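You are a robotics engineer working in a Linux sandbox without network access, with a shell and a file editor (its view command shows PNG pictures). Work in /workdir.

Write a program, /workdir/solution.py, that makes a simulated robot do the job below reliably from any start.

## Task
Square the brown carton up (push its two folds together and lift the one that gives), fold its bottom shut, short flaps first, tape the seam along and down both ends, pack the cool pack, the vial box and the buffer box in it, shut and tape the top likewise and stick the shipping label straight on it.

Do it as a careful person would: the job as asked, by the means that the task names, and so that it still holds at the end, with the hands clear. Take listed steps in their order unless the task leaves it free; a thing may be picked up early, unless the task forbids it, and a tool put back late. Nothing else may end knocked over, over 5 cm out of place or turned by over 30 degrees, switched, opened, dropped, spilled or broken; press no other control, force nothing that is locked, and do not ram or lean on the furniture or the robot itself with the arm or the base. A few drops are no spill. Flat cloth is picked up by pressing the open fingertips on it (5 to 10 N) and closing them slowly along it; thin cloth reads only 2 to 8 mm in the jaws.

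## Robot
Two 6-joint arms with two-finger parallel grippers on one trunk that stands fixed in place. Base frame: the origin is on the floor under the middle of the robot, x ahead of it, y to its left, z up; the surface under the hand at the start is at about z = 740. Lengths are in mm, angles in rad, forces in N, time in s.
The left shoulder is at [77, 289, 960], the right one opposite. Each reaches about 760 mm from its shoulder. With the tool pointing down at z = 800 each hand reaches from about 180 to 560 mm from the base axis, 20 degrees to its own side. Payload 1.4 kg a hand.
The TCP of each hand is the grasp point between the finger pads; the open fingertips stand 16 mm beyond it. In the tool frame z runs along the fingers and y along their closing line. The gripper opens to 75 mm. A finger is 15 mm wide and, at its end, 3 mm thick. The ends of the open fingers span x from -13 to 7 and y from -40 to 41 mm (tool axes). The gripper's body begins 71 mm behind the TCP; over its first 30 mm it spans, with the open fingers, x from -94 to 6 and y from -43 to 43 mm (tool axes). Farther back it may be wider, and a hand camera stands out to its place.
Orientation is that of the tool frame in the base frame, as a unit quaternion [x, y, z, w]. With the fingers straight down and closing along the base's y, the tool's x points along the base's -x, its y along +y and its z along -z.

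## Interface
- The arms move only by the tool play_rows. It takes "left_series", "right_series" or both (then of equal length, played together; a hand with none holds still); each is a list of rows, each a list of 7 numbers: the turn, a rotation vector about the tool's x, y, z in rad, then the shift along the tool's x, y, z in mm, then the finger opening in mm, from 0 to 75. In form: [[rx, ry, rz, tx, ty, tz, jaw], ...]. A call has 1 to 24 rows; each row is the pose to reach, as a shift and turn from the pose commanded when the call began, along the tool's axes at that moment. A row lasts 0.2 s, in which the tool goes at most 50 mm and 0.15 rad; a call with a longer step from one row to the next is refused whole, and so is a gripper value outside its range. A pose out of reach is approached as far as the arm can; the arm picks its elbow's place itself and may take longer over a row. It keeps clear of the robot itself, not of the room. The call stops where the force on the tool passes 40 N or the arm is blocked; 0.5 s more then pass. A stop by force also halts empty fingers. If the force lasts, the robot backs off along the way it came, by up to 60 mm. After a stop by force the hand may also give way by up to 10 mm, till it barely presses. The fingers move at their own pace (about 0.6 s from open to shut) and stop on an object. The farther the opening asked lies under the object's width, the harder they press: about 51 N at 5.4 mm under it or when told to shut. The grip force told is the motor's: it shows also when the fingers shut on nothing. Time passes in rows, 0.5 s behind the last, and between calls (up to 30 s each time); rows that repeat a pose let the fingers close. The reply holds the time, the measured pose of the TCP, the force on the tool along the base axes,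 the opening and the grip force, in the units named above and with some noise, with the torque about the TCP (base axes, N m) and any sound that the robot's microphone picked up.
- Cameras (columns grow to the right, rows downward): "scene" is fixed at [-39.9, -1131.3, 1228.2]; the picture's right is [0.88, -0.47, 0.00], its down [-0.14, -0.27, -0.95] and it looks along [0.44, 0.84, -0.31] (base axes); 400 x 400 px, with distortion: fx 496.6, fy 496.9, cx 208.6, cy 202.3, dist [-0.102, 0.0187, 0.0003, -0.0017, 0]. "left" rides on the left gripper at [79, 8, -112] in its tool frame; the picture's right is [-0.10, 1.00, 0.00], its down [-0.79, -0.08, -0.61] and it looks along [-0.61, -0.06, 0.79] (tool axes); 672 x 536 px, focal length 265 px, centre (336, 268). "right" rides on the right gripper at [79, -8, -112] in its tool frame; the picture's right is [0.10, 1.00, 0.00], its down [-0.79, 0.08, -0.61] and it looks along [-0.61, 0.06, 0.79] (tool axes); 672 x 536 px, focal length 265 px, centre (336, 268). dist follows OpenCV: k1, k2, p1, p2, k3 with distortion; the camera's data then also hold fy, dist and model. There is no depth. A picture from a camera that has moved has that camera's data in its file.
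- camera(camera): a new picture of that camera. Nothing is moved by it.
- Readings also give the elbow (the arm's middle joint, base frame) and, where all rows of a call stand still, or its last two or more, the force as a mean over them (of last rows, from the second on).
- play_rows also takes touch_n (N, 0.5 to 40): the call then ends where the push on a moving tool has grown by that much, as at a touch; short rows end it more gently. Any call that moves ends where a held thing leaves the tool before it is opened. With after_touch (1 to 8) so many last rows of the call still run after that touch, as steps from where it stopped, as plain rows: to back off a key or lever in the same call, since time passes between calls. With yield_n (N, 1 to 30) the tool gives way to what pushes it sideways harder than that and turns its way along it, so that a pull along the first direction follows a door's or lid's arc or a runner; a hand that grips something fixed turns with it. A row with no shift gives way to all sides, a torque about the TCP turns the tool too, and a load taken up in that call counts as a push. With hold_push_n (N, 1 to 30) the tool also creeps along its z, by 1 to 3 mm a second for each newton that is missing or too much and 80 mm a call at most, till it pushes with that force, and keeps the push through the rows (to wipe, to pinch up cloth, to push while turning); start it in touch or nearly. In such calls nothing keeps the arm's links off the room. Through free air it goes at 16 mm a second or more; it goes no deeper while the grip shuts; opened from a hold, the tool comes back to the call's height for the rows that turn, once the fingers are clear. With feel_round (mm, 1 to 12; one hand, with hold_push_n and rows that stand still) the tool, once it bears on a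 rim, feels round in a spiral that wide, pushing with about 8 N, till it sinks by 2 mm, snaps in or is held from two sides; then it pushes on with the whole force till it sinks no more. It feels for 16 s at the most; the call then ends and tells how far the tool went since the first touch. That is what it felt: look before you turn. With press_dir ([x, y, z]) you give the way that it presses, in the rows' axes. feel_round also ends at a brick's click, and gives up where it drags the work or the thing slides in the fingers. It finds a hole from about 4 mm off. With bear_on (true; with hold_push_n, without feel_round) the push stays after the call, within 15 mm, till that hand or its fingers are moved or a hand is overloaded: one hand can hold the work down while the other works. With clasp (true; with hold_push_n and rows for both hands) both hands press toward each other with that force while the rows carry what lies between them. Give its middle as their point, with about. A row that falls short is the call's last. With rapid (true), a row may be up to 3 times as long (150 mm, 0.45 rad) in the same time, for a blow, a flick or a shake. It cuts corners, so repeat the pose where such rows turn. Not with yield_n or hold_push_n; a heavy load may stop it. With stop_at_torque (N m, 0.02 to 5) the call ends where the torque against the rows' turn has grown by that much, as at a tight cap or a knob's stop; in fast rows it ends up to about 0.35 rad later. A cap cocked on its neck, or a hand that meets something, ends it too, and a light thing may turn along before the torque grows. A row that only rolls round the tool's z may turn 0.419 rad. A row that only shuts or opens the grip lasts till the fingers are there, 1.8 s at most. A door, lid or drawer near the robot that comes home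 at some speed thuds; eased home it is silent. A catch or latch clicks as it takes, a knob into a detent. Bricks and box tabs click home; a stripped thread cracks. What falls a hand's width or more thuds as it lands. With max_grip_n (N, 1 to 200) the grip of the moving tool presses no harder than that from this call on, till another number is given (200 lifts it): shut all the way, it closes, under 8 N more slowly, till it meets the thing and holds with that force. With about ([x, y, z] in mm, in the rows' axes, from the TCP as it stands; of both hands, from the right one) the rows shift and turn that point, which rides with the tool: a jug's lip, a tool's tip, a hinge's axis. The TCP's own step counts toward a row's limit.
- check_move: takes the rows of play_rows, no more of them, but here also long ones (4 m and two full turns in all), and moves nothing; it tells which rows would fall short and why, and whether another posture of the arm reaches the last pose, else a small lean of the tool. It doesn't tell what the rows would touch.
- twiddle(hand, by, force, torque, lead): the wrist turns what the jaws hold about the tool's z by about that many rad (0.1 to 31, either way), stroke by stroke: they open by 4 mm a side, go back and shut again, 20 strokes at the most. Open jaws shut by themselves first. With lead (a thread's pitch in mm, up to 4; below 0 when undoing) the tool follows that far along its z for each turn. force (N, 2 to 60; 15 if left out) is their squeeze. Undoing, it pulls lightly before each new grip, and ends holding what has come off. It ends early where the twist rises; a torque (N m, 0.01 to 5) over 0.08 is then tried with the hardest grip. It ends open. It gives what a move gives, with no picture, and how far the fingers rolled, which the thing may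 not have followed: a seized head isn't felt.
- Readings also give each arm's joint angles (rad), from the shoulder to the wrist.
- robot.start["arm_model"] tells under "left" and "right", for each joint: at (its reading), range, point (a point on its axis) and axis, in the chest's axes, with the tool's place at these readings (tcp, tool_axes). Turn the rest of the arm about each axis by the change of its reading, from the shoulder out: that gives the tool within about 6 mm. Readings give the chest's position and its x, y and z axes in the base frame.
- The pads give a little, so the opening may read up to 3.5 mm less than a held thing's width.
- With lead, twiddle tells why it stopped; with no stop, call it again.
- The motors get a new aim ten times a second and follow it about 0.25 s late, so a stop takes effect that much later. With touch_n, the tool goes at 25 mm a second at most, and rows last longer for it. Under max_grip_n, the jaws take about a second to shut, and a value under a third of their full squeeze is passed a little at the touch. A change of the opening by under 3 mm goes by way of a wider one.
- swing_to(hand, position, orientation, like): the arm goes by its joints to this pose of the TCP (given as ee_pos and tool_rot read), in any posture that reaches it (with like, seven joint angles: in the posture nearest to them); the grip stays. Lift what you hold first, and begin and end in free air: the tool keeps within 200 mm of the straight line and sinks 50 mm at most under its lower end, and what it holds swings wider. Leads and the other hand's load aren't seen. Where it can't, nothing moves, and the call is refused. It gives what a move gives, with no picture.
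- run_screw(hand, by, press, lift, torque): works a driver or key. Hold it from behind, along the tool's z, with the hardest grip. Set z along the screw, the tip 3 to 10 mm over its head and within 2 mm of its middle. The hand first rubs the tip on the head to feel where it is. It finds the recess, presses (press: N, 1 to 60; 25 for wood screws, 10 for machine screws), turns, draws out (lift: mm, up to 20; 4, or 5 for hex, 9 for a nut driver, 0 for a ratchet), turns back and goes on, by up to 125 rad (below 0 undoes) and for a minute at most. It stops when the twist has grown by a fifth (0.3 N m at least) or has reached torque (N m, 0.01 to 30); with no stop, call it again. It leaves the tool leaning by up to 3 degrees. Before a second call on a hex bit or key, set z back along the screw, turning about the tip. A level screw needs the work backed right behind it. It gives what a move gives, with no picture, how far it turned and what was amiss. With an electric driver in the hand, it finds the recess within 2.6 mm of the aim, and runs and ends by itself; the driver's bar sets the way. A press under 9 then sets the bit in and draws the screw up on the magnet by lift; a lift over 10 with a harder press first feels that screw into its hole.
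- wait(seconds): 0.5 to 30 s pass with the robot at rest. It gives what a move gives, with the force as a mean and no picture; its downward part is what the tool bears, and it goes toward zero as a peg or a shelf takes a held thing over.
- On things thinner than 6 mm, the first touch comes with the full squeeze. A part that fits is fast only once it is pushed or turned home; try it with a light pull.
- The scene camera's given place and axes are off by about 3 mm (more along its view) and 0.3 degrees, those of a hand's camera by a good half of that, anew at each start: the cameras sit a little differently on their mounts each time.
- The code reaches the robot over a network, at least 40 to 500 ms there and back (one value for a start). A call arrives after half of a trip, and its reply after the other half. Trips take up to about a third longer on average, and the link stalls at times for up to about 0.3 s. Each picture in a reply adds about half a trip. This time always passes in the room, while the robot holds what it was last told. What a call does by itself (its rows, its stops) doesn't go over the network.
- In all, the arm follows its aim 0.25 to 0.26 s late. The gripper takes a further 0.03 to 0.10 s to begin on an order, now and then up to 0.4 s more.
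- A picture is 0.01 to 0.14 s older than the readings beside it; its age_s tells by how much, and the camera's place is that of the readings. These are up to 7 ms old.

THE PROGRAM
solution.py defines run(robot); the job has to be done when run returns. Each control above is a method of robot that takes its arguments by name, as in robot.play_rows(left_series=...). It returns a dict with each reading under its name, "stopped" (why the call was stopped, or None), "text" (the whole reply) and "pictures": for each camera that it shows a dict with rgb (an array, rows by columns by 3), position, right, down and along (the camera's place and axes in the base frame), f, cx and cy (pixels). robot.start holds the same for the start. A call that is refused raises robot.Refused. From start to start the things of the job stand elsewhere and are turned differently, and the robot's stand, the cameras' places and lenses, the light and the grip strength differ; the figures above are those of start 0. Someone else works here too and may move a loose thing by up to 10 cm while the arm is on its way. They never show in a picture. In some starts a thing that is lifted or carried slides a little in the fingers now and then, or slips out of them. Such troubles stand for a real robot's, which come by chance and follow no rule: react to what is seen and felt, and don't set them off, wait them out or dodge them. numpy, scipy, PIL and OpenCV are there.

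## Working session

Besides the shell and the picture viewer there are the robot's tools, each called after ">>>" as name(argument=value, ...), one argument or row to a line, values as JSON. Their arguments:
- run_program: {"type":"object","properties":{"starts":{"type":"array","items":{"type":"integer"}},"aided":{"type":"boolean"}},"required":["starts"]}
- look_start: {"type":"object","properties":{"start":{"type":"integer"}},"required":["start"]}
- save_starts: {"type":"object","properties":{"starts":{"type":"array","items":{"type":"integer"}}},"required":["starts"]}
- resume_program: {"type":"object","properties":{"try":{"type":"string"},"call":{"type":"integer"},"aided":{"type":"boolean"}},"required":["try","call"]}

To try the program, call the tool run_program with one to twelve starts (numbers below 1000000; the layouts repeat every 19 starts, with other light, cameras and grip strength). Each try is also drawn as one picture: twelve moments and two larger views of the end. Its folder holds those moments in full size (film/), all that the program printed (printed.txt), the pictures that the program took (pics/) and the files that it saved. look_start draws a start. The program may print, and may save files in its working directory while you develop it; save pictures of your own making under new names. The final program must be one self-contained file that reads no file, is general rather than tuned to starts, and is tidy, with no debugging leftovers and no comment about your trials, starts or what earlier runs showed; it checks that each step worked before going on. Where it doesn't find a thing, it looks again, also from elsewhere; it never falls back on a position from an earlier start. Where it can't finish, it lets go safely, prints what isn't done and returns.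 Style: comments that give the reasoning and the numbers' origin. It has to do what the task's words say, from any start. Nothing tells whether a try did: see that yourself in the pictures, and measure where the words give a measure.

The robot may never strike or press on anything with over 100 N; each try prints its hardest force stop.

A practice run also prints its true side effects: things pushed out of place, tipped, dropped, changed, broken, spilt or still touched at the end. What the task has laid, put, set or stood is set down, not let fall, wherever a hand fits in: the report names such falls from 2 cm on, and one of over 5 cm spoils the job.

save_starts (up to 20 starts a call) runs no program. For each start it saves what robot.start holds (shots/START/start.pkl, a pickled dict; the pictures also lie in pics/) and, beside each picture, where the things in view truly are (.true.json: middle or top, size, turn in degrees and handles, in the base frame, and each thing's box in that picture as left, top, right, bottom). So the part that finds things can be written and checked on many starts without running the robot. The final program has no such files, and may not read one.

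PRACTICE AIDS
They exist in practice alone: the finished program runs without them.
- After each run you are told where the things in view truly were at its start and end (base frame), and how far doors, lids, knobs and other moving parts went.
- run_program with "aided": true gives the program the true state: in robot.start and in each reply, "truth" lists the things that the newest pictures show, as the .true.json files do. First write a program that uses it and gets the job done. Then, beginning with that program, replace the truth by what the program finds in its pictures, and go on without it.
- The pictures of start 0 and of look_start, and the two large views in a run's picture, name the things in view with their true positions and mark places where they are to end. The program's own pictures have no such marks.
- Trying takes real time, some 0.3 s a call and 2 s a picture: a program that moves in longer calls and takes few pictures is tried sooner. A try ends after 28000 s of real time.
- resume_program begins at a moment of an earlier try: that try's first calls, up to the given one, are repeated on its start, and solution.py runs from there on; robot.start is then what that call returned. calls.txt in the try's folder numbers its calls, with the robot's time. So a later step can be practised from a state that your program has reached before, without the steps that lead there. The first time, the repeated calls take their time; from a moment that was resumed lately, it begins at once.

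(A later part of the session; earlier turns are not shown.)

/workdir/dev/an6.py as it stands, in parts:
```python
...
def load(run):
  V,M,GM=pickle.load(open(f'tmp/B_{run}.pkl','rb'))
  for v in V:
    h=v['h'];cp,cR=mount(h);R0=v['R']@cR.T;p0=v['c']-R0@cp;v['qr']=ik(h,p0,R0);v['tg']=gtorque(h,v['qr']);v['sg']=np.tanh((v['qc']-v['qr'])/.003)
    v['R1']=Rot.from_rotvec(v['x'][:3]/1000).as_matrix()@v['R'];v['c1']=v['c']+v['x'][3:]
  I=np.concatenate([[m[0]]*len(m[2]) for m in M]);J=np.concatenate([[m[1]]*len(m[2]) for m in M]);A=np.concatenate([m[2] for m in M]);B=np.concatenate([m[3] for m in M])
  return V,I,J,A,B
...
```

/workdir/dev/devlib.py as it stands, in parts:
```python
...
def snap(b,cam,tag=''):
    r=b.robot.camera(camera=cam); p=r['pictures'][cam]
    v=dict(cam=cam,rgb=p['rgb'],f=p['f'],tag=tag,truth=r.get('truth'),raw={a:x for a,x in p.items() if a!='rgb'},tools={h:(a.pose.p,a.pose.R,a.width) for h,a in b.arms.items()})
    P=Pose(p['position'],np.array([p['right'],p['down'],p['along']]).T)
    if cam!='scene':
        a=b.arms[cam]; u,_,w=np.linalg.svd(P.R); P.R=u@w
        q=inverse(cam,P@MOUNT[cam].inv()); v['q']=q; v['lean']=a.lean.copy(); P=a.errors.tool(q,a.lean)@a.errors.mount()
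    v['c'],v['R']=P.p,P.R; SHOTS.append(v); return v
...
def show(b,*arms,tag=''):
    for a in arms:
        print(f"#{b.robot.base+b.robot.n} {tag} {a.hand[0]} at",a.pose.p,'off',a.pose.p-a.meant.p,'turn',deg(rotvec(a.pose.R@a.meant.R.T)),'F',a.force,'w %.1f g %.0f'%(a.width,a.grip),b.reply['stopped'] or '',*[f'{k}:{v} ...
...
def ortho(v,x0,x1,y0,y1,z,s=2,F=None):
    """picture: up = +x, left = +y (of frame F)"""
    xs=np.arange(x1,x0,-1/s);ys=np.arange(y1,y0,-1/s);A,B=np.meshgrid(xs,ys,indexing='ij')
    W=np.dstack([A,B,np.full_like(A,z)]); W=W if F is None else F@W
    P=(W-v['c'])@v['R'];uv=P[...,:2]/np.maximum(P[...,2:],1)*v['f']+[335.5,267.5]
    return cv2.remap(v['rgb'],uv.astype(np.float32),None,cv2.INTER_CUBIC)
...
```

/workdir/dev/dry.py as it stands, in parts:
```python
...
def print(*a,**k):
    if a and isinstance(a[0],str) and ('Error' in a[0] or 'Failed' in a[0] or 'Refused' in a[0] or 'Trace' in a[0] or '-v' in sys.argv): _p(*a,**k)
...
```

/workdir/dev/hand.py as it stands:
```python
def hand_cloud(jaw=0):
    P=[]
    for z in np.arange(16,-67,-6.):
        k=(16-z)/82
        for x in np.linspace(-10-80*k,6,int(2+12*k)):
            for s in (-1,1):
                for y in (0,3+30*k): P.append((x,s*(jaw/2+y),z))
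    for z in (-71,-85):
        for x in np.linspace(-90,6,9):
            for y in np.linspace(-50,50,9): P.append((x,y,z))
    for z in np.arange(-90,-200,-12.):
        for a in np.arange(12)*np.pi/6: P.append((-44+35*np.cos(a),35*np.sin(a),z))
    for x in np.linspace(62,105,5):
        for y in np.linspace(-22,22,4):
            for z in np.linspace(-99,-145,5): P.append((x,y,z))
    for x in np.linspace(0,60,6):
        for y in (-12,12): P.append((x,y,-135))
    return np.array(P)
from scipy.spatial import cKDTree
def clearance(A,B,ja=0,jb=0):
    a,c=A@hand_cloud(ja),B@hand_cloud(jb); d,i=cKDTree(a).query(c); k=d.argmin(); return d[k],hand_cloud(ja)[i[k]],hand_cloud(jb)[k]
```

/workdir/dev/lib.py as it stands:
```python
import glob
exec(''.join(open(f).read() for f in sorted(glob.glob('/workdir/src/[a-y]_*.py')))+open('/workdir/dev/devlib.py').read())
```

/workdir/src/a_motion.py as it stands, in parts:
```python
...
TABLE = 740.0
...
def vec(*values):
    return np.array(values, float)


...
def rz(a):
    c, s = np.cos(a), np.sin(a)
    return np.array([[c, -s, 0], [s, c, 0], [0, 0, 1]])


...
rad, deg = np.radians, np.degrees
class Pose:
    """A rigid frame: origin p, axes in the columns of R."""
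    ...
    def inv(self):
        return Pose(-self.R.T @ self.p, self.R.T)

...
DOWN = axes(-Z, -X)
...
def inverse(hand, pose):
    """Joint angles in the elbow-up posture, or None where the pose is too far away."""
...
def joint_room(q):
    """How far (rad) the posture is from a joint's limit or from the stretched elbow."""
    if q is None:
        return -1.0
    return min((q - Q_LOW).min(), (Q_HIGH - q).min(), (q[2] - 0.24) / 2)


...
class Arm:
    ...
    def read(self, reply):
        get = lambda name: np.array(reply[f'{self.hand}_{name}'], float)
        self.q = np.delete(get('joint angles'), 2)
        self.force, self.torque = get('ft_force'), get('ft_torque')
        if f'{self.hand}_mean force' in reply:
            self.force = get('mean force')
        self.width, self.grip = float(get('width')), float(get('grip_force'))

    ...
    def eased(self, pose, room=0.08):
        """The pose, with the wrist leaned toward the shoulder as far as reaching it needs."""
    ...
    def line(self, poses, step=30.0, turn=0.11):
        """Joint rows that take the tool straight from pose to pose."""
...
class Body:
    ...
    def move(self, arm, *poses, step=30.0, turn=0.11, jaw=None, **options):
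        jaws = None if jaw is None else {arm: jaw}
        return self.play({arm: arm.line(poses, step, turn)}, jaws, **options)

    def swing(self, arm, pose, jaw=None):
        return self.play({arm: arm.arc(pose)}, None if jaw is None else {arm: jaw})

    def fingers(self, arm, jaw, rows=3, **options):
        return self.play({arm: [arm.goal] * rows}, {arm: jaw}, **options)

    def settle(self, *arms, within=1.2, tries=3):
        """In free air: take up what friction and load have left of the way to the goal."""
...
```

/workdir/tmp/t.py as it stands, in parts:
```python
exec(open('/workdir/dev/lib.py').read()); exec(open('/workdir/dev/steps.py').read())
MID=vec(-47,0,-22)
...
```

View /workdir/tmp/m.png

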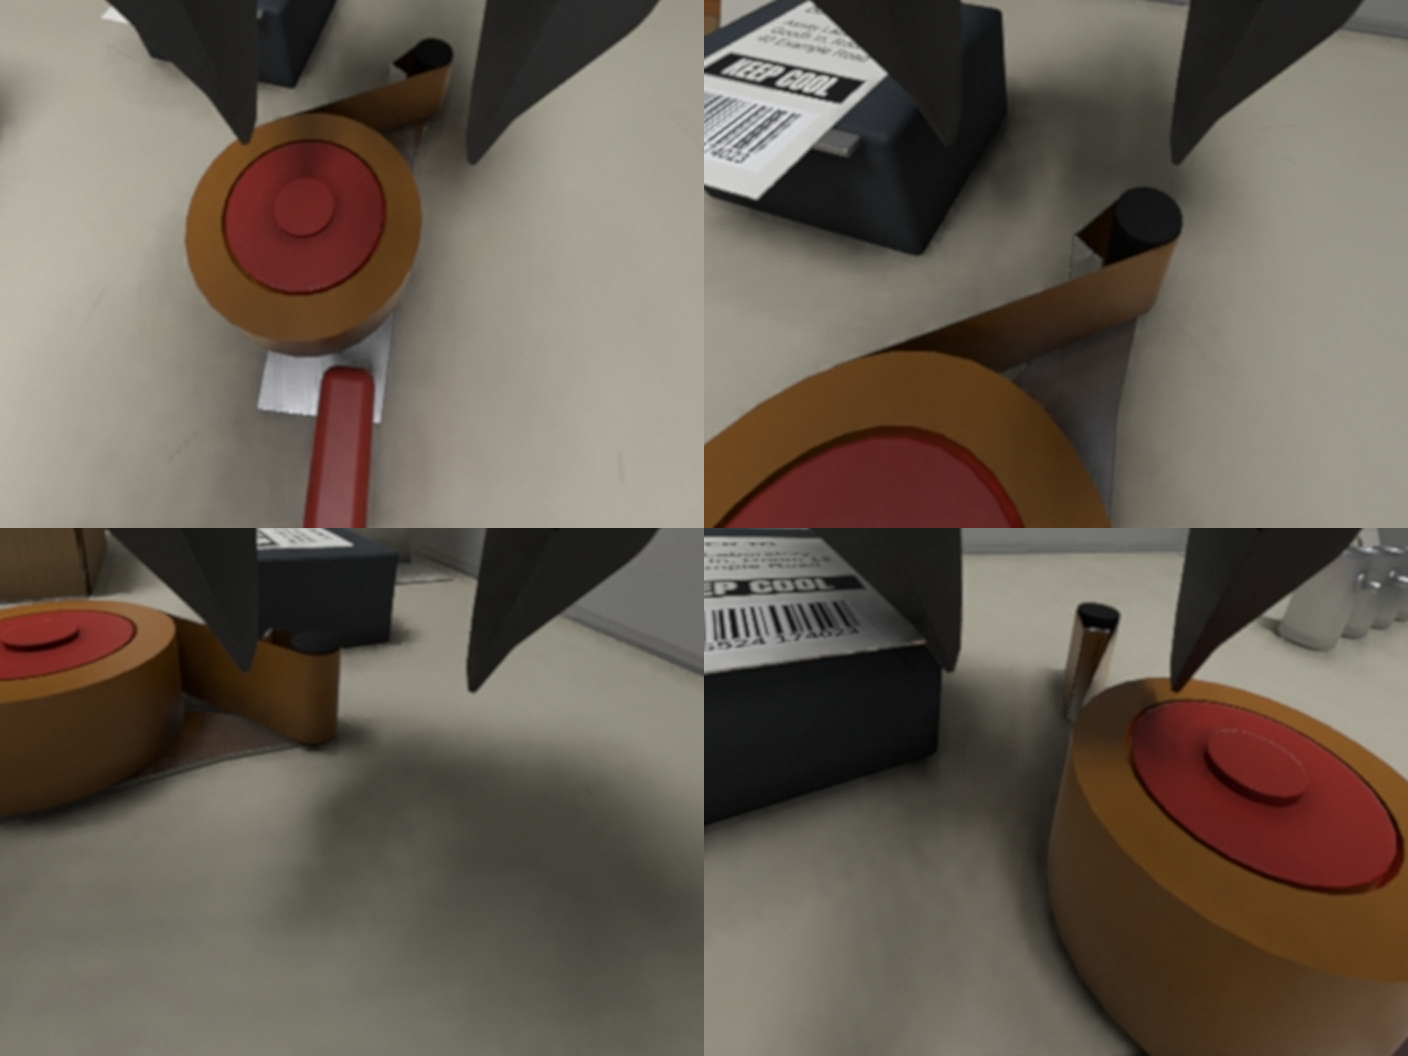

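```bash
cd /workdir; cat > tmp/r1.py <<'E'
exec(open('/workdir/dev/lib.py').read())
S=pickle.load(open('/workdir/runs/044_start7/shots.pkl','rb'))
G=Pose((439,-351,TABLE),rz(rad(10)))
ims=[]
for v,z in ((S[2],54),(S[3],54)):
    im=ortho(v,-30,170,-80,80,z,4,G)
    for x in range(-20,170,20): cv2.line(im,(0,(170-x)*4),(640,(170-x)*4),(0,255,255),1); cv2.putText(im,str(x),(0,(170-x)*4),0,.5,(255,255,0))
    for y in range(-80,80,20): cv2.line(im,((80-y)*4,0),((80-y)*4,800),(0,255,255),1); cv2.putText(im,str(y),((80-y)*4,12),0,.5,(255,255,0))
    ims.append(im)
cv2.imwrite('/workdir/tmp/m.png',np.hstack(ims)[...,::-1])
print([t for t in S[2]['truth'] if 'gun' in t['name']])
E
python3 tmp/r1.py; ls shots/0/pics shots/0
```

```text
[{'name': 'red tape gun', 'centre': [439.0, -351.0, 769.0], 'size': [307.0, 125.0, 58.0], 'yaw': 10.0, 'tilt': 0, 'foot_top_z': [740.0, 798.0], 'handles': [[350.0, -384.0, 769.0]]}]
shots/0:
pics
start.pkl

shots/0/pics:
000_left.json
000_left.png
000_left.true.json
000_right.json
000_right.png
000_right.true.json
000_scene.json
000_scene.png
000_scene.true.json
```

View /workdir/tmp/m.png

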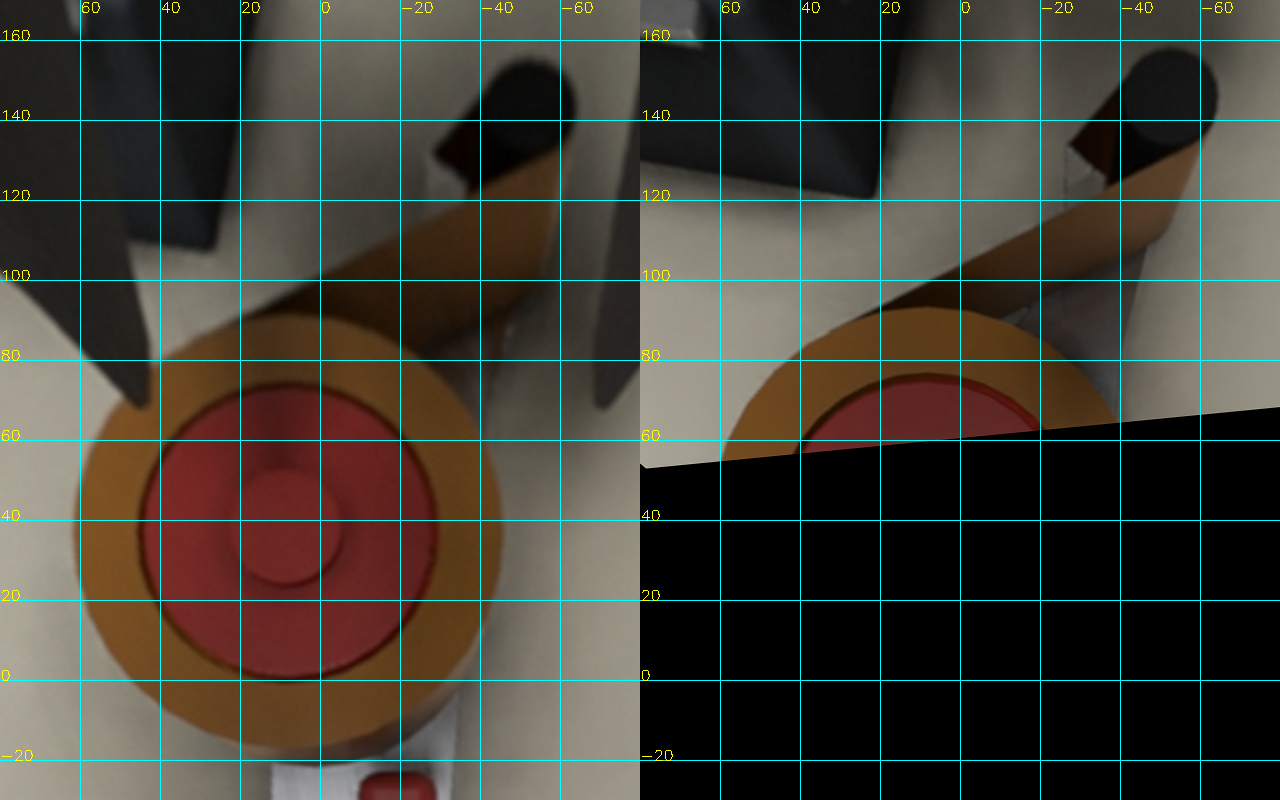

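```bash
cd /workdir; cat > tmp/r1.py <<'E'
exec(open('/workdir/dev/lib.py').read())
import glob
best=[]
for f in glob.glob('/workdir/runs/*/pics/*.json'):
    pass
S=[]
for f in sorted(glob.glob('/workdir/runs/*/shots.pkl')):
    try:
        for v in pickle.load(open(f,'rb')):
            for t in v.get('truth') or []:
                if t['name']=='leaflet' and v['cam']!='scene':
                    P=(np.array(t['centre'])-v['c'])@v['R']; uv=P[:2]/P[2]*265+[336,268]
                    if P[2]>0 and 100<uv[0]<570 and 60<uv[1]<260: S.append((np.linalg.norm(P),f,v,t))
    except Exception as e: pass
S.sort(key=lambda s:s[0]); print([(round(s[0]),s[1][14:24]) for s in S[:8]])
ims=[cv2.resize(s[2]['rgb'][:360][::-1,::-1,::-1],None,fx=2,fy=2,interpolation=cv2.INTER_CUBIC) for s in S[:1]]
if ims: cv2.imwrite('/workdir/tmp/m.png',np.vstack(ims))
E
python3 tmp/r1.py
```

```text
[]
```

View /workdir/tmp/m.png

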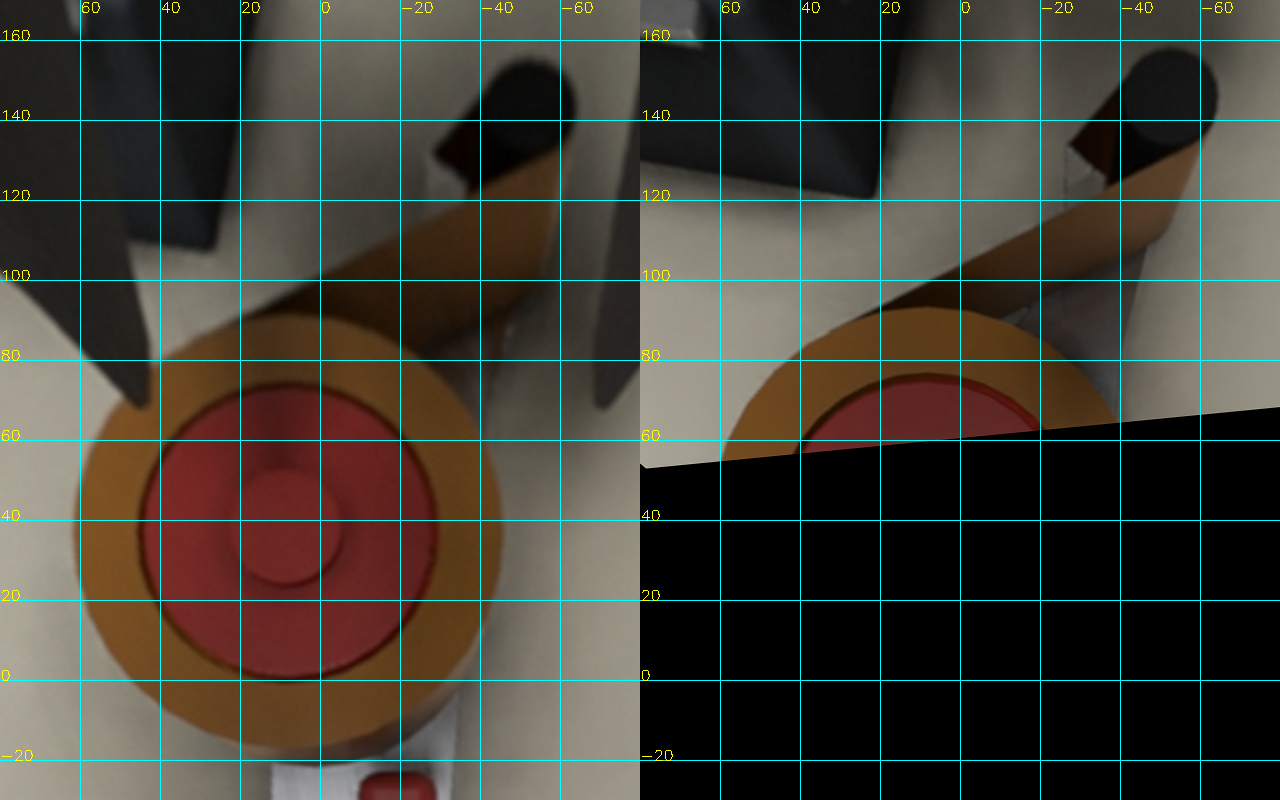

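```bash
cd /workdir; cat >> dev/steps.py <<'E'
def gun_frame(b):
    t=b.robot.truth['red tape gun']; return Pose((*t['centre'][:2],TABLE),rz(rad(t['yaw'])))
GRIP=Pose((-76,-18,28),DOWN); NOSE=GRIP.inv()@vec(143,-52,29); RR=11.5
def gun_at(B,y,z,al,x=0):
    """tool pose with the roller's middle at (x,y,z) of frame B and the handle raised by al toward +y"""
    c,s=np.cos(rad(al)),np.sin(rad(al)); Q=np.array([[0,-c,-s],[0,-s,c],[-1,0,0]]).T@DOWN
    return B@Pose(vec(x,y,z)-Q@NOSE,Q)
def take_gun(b):
    R=b.right; G=gun_frame(b); MEMO['gun']=(G.p,G.R); P=G@GRIP
    b.swing(R,R.eased(P+(0,0,130)),jaw=60); b.move(R,P+(0,0,40)); b.settle(R); b.move(R,P,step=10); b.settle(R); b.fingers(R,0,rows=5); show(b,R,tag='grip')
    b.move(R,P+(0,0,30),step=6); b.move(R,R.eased(P+(0,0,160)),step=20); show(b,R,tag='lifted'); snap(b,'right'); print(b.robot.truth['red tape gun'])
E
cat > tmp/r1.py <<'E'
exec(open('/workdir/dev/lib.py').read()); exec(open('/workdir/dev/hand.py').read()); exec(open('/workdir/dev/steps.py').read())
for z0 in (920,848):
  for bx,by,yaw in ((389,0,0),(389,0,45),(400,0,90),(430,-30,90),(400,-30,70)):
    B=Pose((bx,by,z0),rz(rad(yaw))); out=[]
    for y,z,al in ((-140,-55,95),(-125,0,90),(-110,11,70),(0,11,70),(110,11,70),(110,11,90),(195,11,70),(150,-65,70),(150,-65,95),(125,-60,35),(125,-60,60)):
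        q=inverse('right',gun_at(B,y,z,al)); out.append('%5.2f'%joint_room(q))
    print(z0,bx,by,yaw,*out)
B=Pose((389,0,920)); print(inverse('right',gun_at(B,-125,0,90)),inverse('right',Pose((364,-382,900),DOWN)))
E
python3 tmp/r1.py
```

```text
920 389 0 0 -1.00 -1.08 -0.73 -0.73 -0.73 -1.08 -0.73 -0.73 -1.00 -0.12 -0.56
920 389 0 45 -1.00 -1.08 -0.73 -0.73 -0.73 -1.08 -0.73 -0.73 -1.00 -0.12 -0.56
920 400 0 90 -1.00 -1.08 -0.73 -0.73 -0.73 -1.08 -0.73 -0.73 -1.00 -0.12 -0.56
920 430 -30 90 -1.00 -1.08 -0.73 -0.73 -0.73 -1.08 -0.73 -0.73 -1.00 -0.12 -0.56
920 400 -30 70 -1.00 -1.08 -0.73 -0.73 -0.73 -1.08 -0.73 -0.73 -1.00 -0.12 -0.56
848 389 0 0 -1.00 -1.08 -0.73 -0.73 -0.73 -1.08 -0.73 -0.73 -1.00 -0.12 -0.56
848 389 0 45 -1.00 -1.08 -0.73 -0.73 -0.73 -1.08 -0.73 -0.73 -1.00 -0.12 -0.56
848 400 0 90 -1.00 -1.08 -0.73 -0.73 -0.73 -1.08 -0.73 -0.73 -1.00 -0.83 -0.56
848 430 -30 90 -1.00 -1.08 -0.73 -0.73 -0.73 -1.08 -0.73 -0.73 -1.00 -0.86 -0.56
848 400 -30 70 -1.00 -1.08 -0.73 -0.73 -0.73 -1.08 -0.73 -0.73 -1.00 -0.51 -0.56
[ 0.7 -0.4  2.7 -0.7  2.3  3.1] [-0.2  0.4  1.7  1.1  1.6 -0.2]
```

```bash
cd /workdir; ls; ls dev src tmp runs | head -150; wc -l src/*.py dev/*.py
```

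```text
__pycache__
dev
pics
runs
shots
solution.py
src
start0
tmp
dev:
__pycache__
an1.py
an2.py
an3.py
an4.py
an5.py
an6.py
an7.py
an8.py
an9.py
chk.sh
devlib.py
dry.py
e1.py
e10.py
e11.py
e12.py
e13.py
e14.py
e15.py
e16.py
e17.py
e18.py
e2.py
e3.py
e4.py
e5.py
e6.py
e7.py
e8.py
e9.py
exp_cal.py
hand.py
kin.py
kin0.py
lib.py
log.py
mk.sh
mont.py
steps.py

runs:
002_start3
003_start3
004_start3
005_start22
005_start3
005_start7
006_start7
007_start7
008_start7
009_start7
010_start7
011_start7
012_start7
013_start7
014_start7
015_start7
016_start7
017_start7
018_start7
019_start7
020_start7
021_start7
022_start7
023_start7
024_start7
025_start7
026_start7
027_start7
028_start7
029_start7
030_start7
031_start7
032_start7
033_start7
034_start7
035_start7
036_start7
037_start7
038_start7
039_start7
040_start7
041_start7
042_start7
043_start7
044_start7

src:
a_motion.py

tmp:
B_005_start3.pkl
B_005_start7.pkl
C_005_start3.pkl
C_005_start7.pkl
D_005_start3.pkl
D_005_start7.pkl
V_005_start3.pkl
V_005_start7.pkl
all_left.png
all_right.png
all_scene.png
cal_3.pkl
cal_7.pkl
log.pkl
m.png
m2.png
max_left.png
max_right.png
r1.py
s0_left.png
s0_right.png
s0_scene.png
shots.pkl
states.pkl
t.py
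  400 src/a_motion.py
   26 dev/an1.py
   24 dev/an2.py
   49 dev/an3.py
   14 dev/an4.py
   56 dev/an5.py
   47 dev/an6.py
   36 dev/an7.py
   79 dev/an8.py
   80 dev/an9.py
   70 dev/devlib.py
   33 dev/dry.py
   29 dev/e1.py
   45 dev/e10.py
   23 dev/e11.py
   10 dev/e12.py
   26 dev/e13.py
   12 dev/e14.py
    6 dev/e15.py
    6 dev/e16.py
    6 dev/e17.py
   11 dev/e18.py
   26 dev/e2.py
   24 dev/e3.py
   33 dev/e4.py
   32 dev/e5.py
   33 dev/e6.py
   31 dev/e7.py
   11 dev/e8.py
   32 dev/e9.py
   41 dev/exp_cal.py
   21 dev/hand.py
   47 dev/kin.py
   20 dev/kin0.py
    2 dev/lib.py
   10 dev/log.py
   18 dev/mont.py
  176 dev/steps.py
 1645 total
```

```bash
cd /workdir; cat src/a_motion.py
```

```text
import itertools

import cv2
import numpy as np
from scipy import ndimage, sparse
from scipy.spatial.transform import Rotation

# ------------------------------------------------------------------ geometry

TABLE = 740.0
X, Y, Z = np.eye(3)
SIDE = {'left': 1.0, 'right': -1.0}
OTHER = {'left': 'right', 'right': 'left'}


class Failed(Exception):
    """A step did not work and cannot be mended where it stands."""


def vec(*values):
    return np.array(values, float)


def unit(v):
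    v = np.asarray(v, float)
    return v / (np.linalg.norm(v, axis=-1, keepdims=True) + 1e-12)


def rx(a):
    c, s = np.cos(a), np.sin(a)
    return np.array([[1, 0, 0], [0, c, -s], [0, s, c]])


def ry(a):
    c, s = np.cos(a), np.sin(a)
    return np.array([[c, 0, s], [0, 1, 0], [-s, 0, c]])


def rz(a):
    c, s = np.cos(a), np.sin(a)
    return np.array([[c, -s, 0], [s, c, 0], [0, 0, 1]])


def rot(v):
    return cv2.Rodrigues(np.asarray(v, float))[0]


def rotvec(R):
    return Rotation.from_matrix(R).as_rotvec()


def wrap(a, period=2 * np.pi):
    return (a + period / 2) % period - period / 2


rad, deg = np.radians, np.degrees


class Pose:
    """A rigid frame: origin p, axes in the columns of R."""

    def __init__(self, p=(0, 0, 0), R=np.eye(3)):
        self.p, self.R = np.array(p, float), np.array(R, float)

    def __matmul__(self, other):
        if isinstance(other, Pose):
            return Pose(self.p + self.R @ other.p, self.R @ other.R)
        return self.p + np.asarray(other, float) @ self.R.T

    def __add__(self, shift):
        return Pose(self.p + shift, self.R)

    def inv(self):
        return Pose(-self.R.T @ self.p, self.R.T)

    def turned(self, turn, about):
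        Q = rot(turn)
        return Pose(about + Q @ (self.p - about), Q @ self.R)

    def toward(self, other, t):
        return Pose(self.p + t * (other.p - self.p), rot(t * rotvec(other.R @ self.R.T)) @ self.R)

    def gap(self, other):
        return np.linalg.norm(self.p - other.p), np.linalg.norm(rotvec(other.R @ self.R.T))

    @property
    def yaw(self):
        return np.arctan2(self.R[1, 0], self.R[0, 0])


def axes(z, x):
    """Tool axes with the fingers along z and the camera's side as near to x as can be."""
    z = unit(z)
    y = unit(np.cross(z, x))
    return np.column_stack([np.cross(y, z), y, z])


DOWN = axes(-Z, -X)

# ---------------------------------------------------------------- kinematics
# Link lengths and joint ranges are those of robot.start["arm_model"] with all joints turned
# back to zero. Its third joint is fixed and left out here.

Q_LOW = vec(-2.583, -1.535, 0.035, -1.535, 0.035, -2.059)
Q_HIGH = vec(3.019, 2.059, 3.054, 1.535, 3.106, 2.059)
WRIST_TO_TCP = vec(44, 0, 166.3)


def arm_base(hand):
    return vec(60, 300 * SIDE[hand], 960)


def chain(hand, q):
    """Shoulder, elbow, wrist pitch joint and wrist centre, and the pose of the TCP."""
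    s = SIDE[hand]
    R = rz(-s * q[0])
    points = [arm_base(hand) + 20 * R[:, 0]]
    for angle, link in zip(q[1:4], ((0, 0, 264), (-60, 0, 245), (0, 0, 74))):
        R = R @ ry(angle)
        points.append(points[-1] + R @ link)
    R = R @ rx(-s * q[4]) @ ry(q[5]) @ rx(s * np.pi / 2)
    return points, Pose(points[-1] + R @ WRIST_TO_TCP, R)


def forward(hand, q):
    return chain(hand, q)[1]


def inverse(hand, pose):
    """Joint angles in the elbow-up posture, or None where the pose is too far away."""
    s = SIDE[hand]
    w = pose.p - pose.R @ WRIST_TO_TCP - arm_base(hand)
    yaw = np.arctan2(w[1], w[0])
    M = rz(-yaw) @ pose.R @ rx(-s * np.pi / 2)
    pitch = np.arctan2(-s * M[0, 1], -s * M[2, 1])
    x, z = np.hypot(w[0], w[1]) - 20 - 74 * np.sin(pitch), w[2] - 74 * np.cos(pitch)
    upper, fore = 264.0, np.hypot(60, 245)
    c = (x * x + z * z - upper ** 2 - fore ** 2) / (2 * upper * fore)
    if abs(c) > 1:
        return None
    bend = np.arccos(c)
    shoulder = np.arctan2(x, z) - np.arctan2(fore * np.sin(bend), upper + fore * c)
    elbow = bend + np.arctan2(60, 245)
    return vec(-s * yaw, shoulder, elbow, wrap(pitch - shoulder - elbow),
               np.arccos(np.clip(M[1, 1], -1, 1)), np.arctan2(-s * M[1, 0], s * M[1, 2]))


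def joint_room(q):
    """How far (rad) the posture is from a joint's limit or from the stretched elbow."""
    if q is None:
        return -1.0
    return min((q - Q_LOW).min(), (Q_HIGH - q).min(), (q[2] - 0.24) / 2)


def jacobian(hand, q):
    """TCP shift (m) and turn (rad) for each joint's rad."""
    s = SIDE[hand]
    points, tcp = chain(hand, q)
    plane = rz(-s * q[0])
    joint_axes = [-s * Z] + [plane[:, 1]] * 3 + [-s * (plane @ ry(q[1:4].sum()))[:, 0], -s * tcp.R[:, 2]]
    origins = [arm_base(hand)] + points + [points[3]]
    a = np.array(joint_axes)
    return np.vstack([np.cross(a, (tcp.p - np.array(origins)) / 1000).T, a.T])


def load_torque(hand, q, point, force):
    """Joint torques (N m) that a force (N) at a point makes."""
    J = jacobian(hand, q)
    return J[:3].T @ force + J[3:].T @ np.cross((point - forward(hand, q).p) / 1000, force)


def gravity_torque(hand, q):
    """Rough joint torques from the arm's own weight; the calibration fits their scale."""
    points, tcp = chain(hand, q)
    J = jacobian(hand, q)
    torque = np.zeros(6)
    for kg, place, joints in ((1.2, (points[0] + points[1]) / 2, 2), (1.0, (points[1] + points[2]) / 2, 3),
                              (0.45, points[3], 4), (0.4, points[3] + 30 * tcp.R[:, 2], 5),
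                              (0.7, tcp @ (-40, 0, -85), 6)):
        force = -9.81 * kg * Z
        torque[:joints] += (J[:3].T @ force + J[3:].T @ np.cross((place - tcp.p) / 1000, force))[:joints]
    return torque


# Where a hand camera sits in its tool frame (the task's figures, to one more digit).
def camera_mount(hand):
    s = SIDE[hand]
    u, _, v = np.linalg.svd([[-0.0975 * s, -0.787, -0.6093], [0.9952, -0.077 * s, -0.0597 * s],
                             [0, -0.6122, 0.7907]])
    return Pose((79.2, 7.6 * s, -112.5), u @ v)


MOUNT = {hand: camera_mount(hand) for hand in SIDE}


class ArmErrors:
    """How the true arm differs from its readings, in mm and mrad: the turn and shift of the
    camera on its mount and of the arm's foot, and for each joint an offset, a sag for each
    N m of weight, and a play toward the last motion and toward the weight."""

    def __init__(self, hand):
        self.hand, self.x = hand, np.zeros(36)

    def foot(self):
        return (Pose() + self.x[9:12]).turned(self.x[6:9] / 1000, arm_base(self.hand) + self.x[9:12])

    def slack(self, weight, lean):
        offset, sag, play, droop = self.x[12:].reshape(4, 6)
        return (offset + sag * weight + play * lean + droop * np.tanh(weight / 0.1)) / 1000

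    def tool(self, q, lean=0.0, weight=None):
        weight = gravity_torque(self.hand, q) if weight is None else weight
        return self.foot() @ forward(self.hand, q + self.slack(weight, lean))

    def mount(self):
        nominal = MOUNT[self.hand]
        return Pose(nominal.p + self.x[3:6], rot(self.x[:3] / 1000) @ nominal.R)

    def joints(self, pose):
        """The readings at which the tool truly has this pose."""
        q = inverse(self.hand, self.foot().inv() @ pose)
        return None if q is None else q - self.slack(gravity_torque(self.hand, q), 0.0)


# -------------------------------------------------------------------- motion

# Each joint comes to rest this far (rad) short of its aim, from friction.
FRICTION = vec(4.0, 12.0, 12.0, 8.0, 7.5, 6.5) / 1000
# The joints' stiffness (N m / rad), from the force readings against the lag behind the aim.
STIFFNESS = vec(80, 75, 80, 17, 13, 12)
OPEN = 75.0


class Arm:
    def __init__(self, hand, reply):
        self.hand, self.errors = hand, ArmErrors(hand)
        self.read(reply)
        self.aim = self.q.copy()        # joints of the commanded pose
        self.goal = self.q.copy()       # joints that the arm is meant to have
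        self.lean = np.zeros(6)         # -1..1: the side on which each joint's friction is taken up
        self.bias = np.zeros(6)         # extra aim that makes up for loads
        self.jaw = float(np.clip(self.width, 0, OPEN))

    def read(self, reply):
        get = lambda name: np.array(reply[f'{self.hand}_{name}'], float)
        self.q = np.delete(get('joint angles'), 2)
        self.force, self.torque = get('ft_force'), get('ft_torque')
        if f'{self.hand}_mean force' in reply:
            self.force = get('mean force')
        self.width, self.grip = float(get('width')), float(get('grip_force'))

    @property
    def pose(self):
        return self.errors.tool(self.q, self.lean)

    @property
    def meant(self):
        return self.errors.tool(self.goal)

    def room(self, pose):
        return joint_room(self.errors.joints(pose))

    def eased(self, pose, room=0.08):
        """The pose, with the wrist leaned toward the shoulder as far as reaching it needs."""
        axis = unit(np.cross(pose.p - arm_base(self.hand), Z))
        for lean in rad(np.arange(0, 61, 4)):
            leaned = pose.turned(axis * lean, pose.p)
            if self.room(leaned) > room:
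                return leaned
        return pose

    def effort(self, q, force, at=(0, 0, 0)):
        """The extra aim with which the tool's point `at` exerts a force (N) without giving way."""
        return load_torque(self.hand, q, forward(self.hand, q) @ at, np.asarray(force, float)) / STIFFNESS

    def line(self, poses, step=30.0, turn=0.11):
        """Joint rows that take the tool straight from pose to pose."""
        rows, last = [], self.meant
        for pose in poses:
            far, angle = last.gap(pose)
            n = max(1, int(np.ceil(max(far / step, angle / turn) - 1e-6)))
            for t in np.arange(1, n + 1) / n:
                q = self.errors.joints(last.toward(pose, t))
                if joint_room(q) < 0:
                    raise Failed(f'the {self.hand} arm does not reach {np.round(pose.p)}')
                rows.append(q)
            last = pose
        return rows

    def arc(self, pose):
        """Joint rows that take the tool to a pose by turning all joints evenly."""
        q = self.errors.joints(pose)
        if joint_room(q) < 0:
            raise Failed(f'the {self.hand} arm does not reach {np.round(pose.p)}')
        n = max(1, int(np.ceil(np.abs(q - self.goal).max() / 0.1)))
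        return list(np.linspace(self.goal, q, n + 1)[1:])


class Body:
    """Both arms, moved in true coordinates."""

    def __init__(self, robot):
        self.robot = robot
        self.arms = {hand: Arm(hand, robot.start) for hand in SIDE}
        self.left, self.right = self.arms['left'], self.arms['right']
        self.reply = robot.start

    def take(self, reply):
        self.reply = reply
        for arm in self.arms.values():
            arm.read(reply)
        return reply

    def anchor(self, arm):
        """The commanded pose is not among the readings, so command the present one anew."""
        pose = forward(arm.hand, arm.q)
        self.take(self.robot.swing_to(
            hand=arm.hand, position=pose.p.tolist(), like=np.insert(arm.q, 2, 0).tolist(),
            orientation=Rotation.from_matrix(pose.R).as_quat().tolist()))
        arm.aim = inverse(arm.hand, pose)
        arm.goal, arm.lean, arm.bias = arm.aim.copy(), np.zeros(6), np.zeros(6)

    def play(self, paths, jaws=None, biases=None, **options):
        """Plays joint rows ({arm: rows}) together. jaws gives an arm's opening and biases its
        load allowance, as one value or one for each row. Returns why it stopped, or None."""
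        count = max(len(rows) for rows in paths.values())

        def per_row(values, dims):
            values = np.array(values, float)
            values = values[None] if values.ndim < dims else values
            at = np.linspace(0, len(values) - 1, count) if len(values) > 1 else np.zeros(count)
            low = np.floor(at).astype(int)
            part = (at - low).reshape((-1,) + (1,) * (dims - 1))
            return values[low] * (1 - part) + values[np.minimum(low + 1, len(values) - 1)] * part

        plans = {}
        for arm, rows in paths.items():
            goals = per_row(rows, 2)
            jaw = per_row((jaws or {}).get(arm, arm.jaw), 1)
            bias = per_row((biases or {}).get(arm, arm.bias), 2)
            lean, last, plan = arm.lean, arm.goal, [np.r_[arm.aim, arm.goal, arm.lean, arm.bias, arm.jaw]]
            for goal, extra, opening in zip(goals, bias, jaw):
                lean = np.clip(lean + (goal - last) / 0.002, -1, 1)
                aim = np.clip(goal + FRICTION * lean + extra, Q_LOW + 0.002, Q_HIGH - 0.002)
                plan.append(np.r_[aim, goal, lean, extra, opening])
                last = goal
            plans[arm] = np.array(plan)

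        # Split any row that would pass the limits of 50 mm and 0.15 rad.
        steps = {arm: [] for arm in plans}
        for i in range(count):
            gaps = [forward(arm.hand, plan[i, :6]).gap(forward(arm.hand, plan[i + 1, :6]))
                    for arm, plan in plans.items()]
            n = int(np.max(np.array(gaps) / (46, 0.138))) + 1
            for arm, plan in plans.items():
                part = np.linspace(plan[i], plan[i + 1], n + 1)[1:]
                part[:, 24] = plan[i + 1, 24]
                steps[arm] += list(part)

        total = len(next(iter(steps.values())))
        for part in np.array_split(np.arange(total), -(-total // 24)):
            series = {}
            for arm in plans:
                start = forward(arm.hand, arm.aim).inv()
                rows = [(start @ forward(arm.hand, steps[arm][i][:6]), steps[arm][i][24]) for i in part]
                series[arm.hand + '_series'] = [[*map(float, rotvec(pose.R)), *map(float, pose.p), float(jaw)]
                                                for pose, jaw in rows]
            reply = self.take(self.robot.play_rows(**series, **options))
            for arm in plans:
                last = steps[arm][part[-1]]
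                arm.aim, arm.goal, arm.lean, arm.bias = last[:24].reshape(4, 6).copy()
                arm.jaw = last[24]
            if reply['stopped']:
                for arm in plans:
                    self.anchor(arm)
                return reply['stopped']
        return None

    def move(self, arm, *poses, step=30.0, turn=0.11, jaw=None, **options):
        jaws = None if jaw is None else {arm: jaw}
        return self.play({arm: arm.line(poses, step, turn)}, jaws, **options)

    def swing(self, arm, pose, jaw=None):
        return self.play({arm: arm.arc(pose)}, None if jaw is None else {arm: jaw})

    def fingers(self, arm, jaw, rows=3, **options):
        return self.play({arm: [arm.goal] * rows}, {arm: jaw}, **options)

    def settle(self, *arms, within=1.2, tries=3):
        """In free air: take up what friction and load have left of the way to the goal."""
        for _ in range(tries):
            off = [arm for arm in arms if max(arm.pose.gap(arm.meant) / vec(within, within / 120)) > 1]
            if not off:
                return
            for arm in off:
                miss = arm.goal - arm.q
                lean = np.where(np.abs(miss) > 0.0015, np.sign(miss), arm.lean)
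                arm.bias = arm.bias + np.where(lean * arm.lean > 0.5, miss, 0.5 * miss)
                arm.lean = lean
            self.play({arm: [arm.goal] * 2 for arm in off})
```

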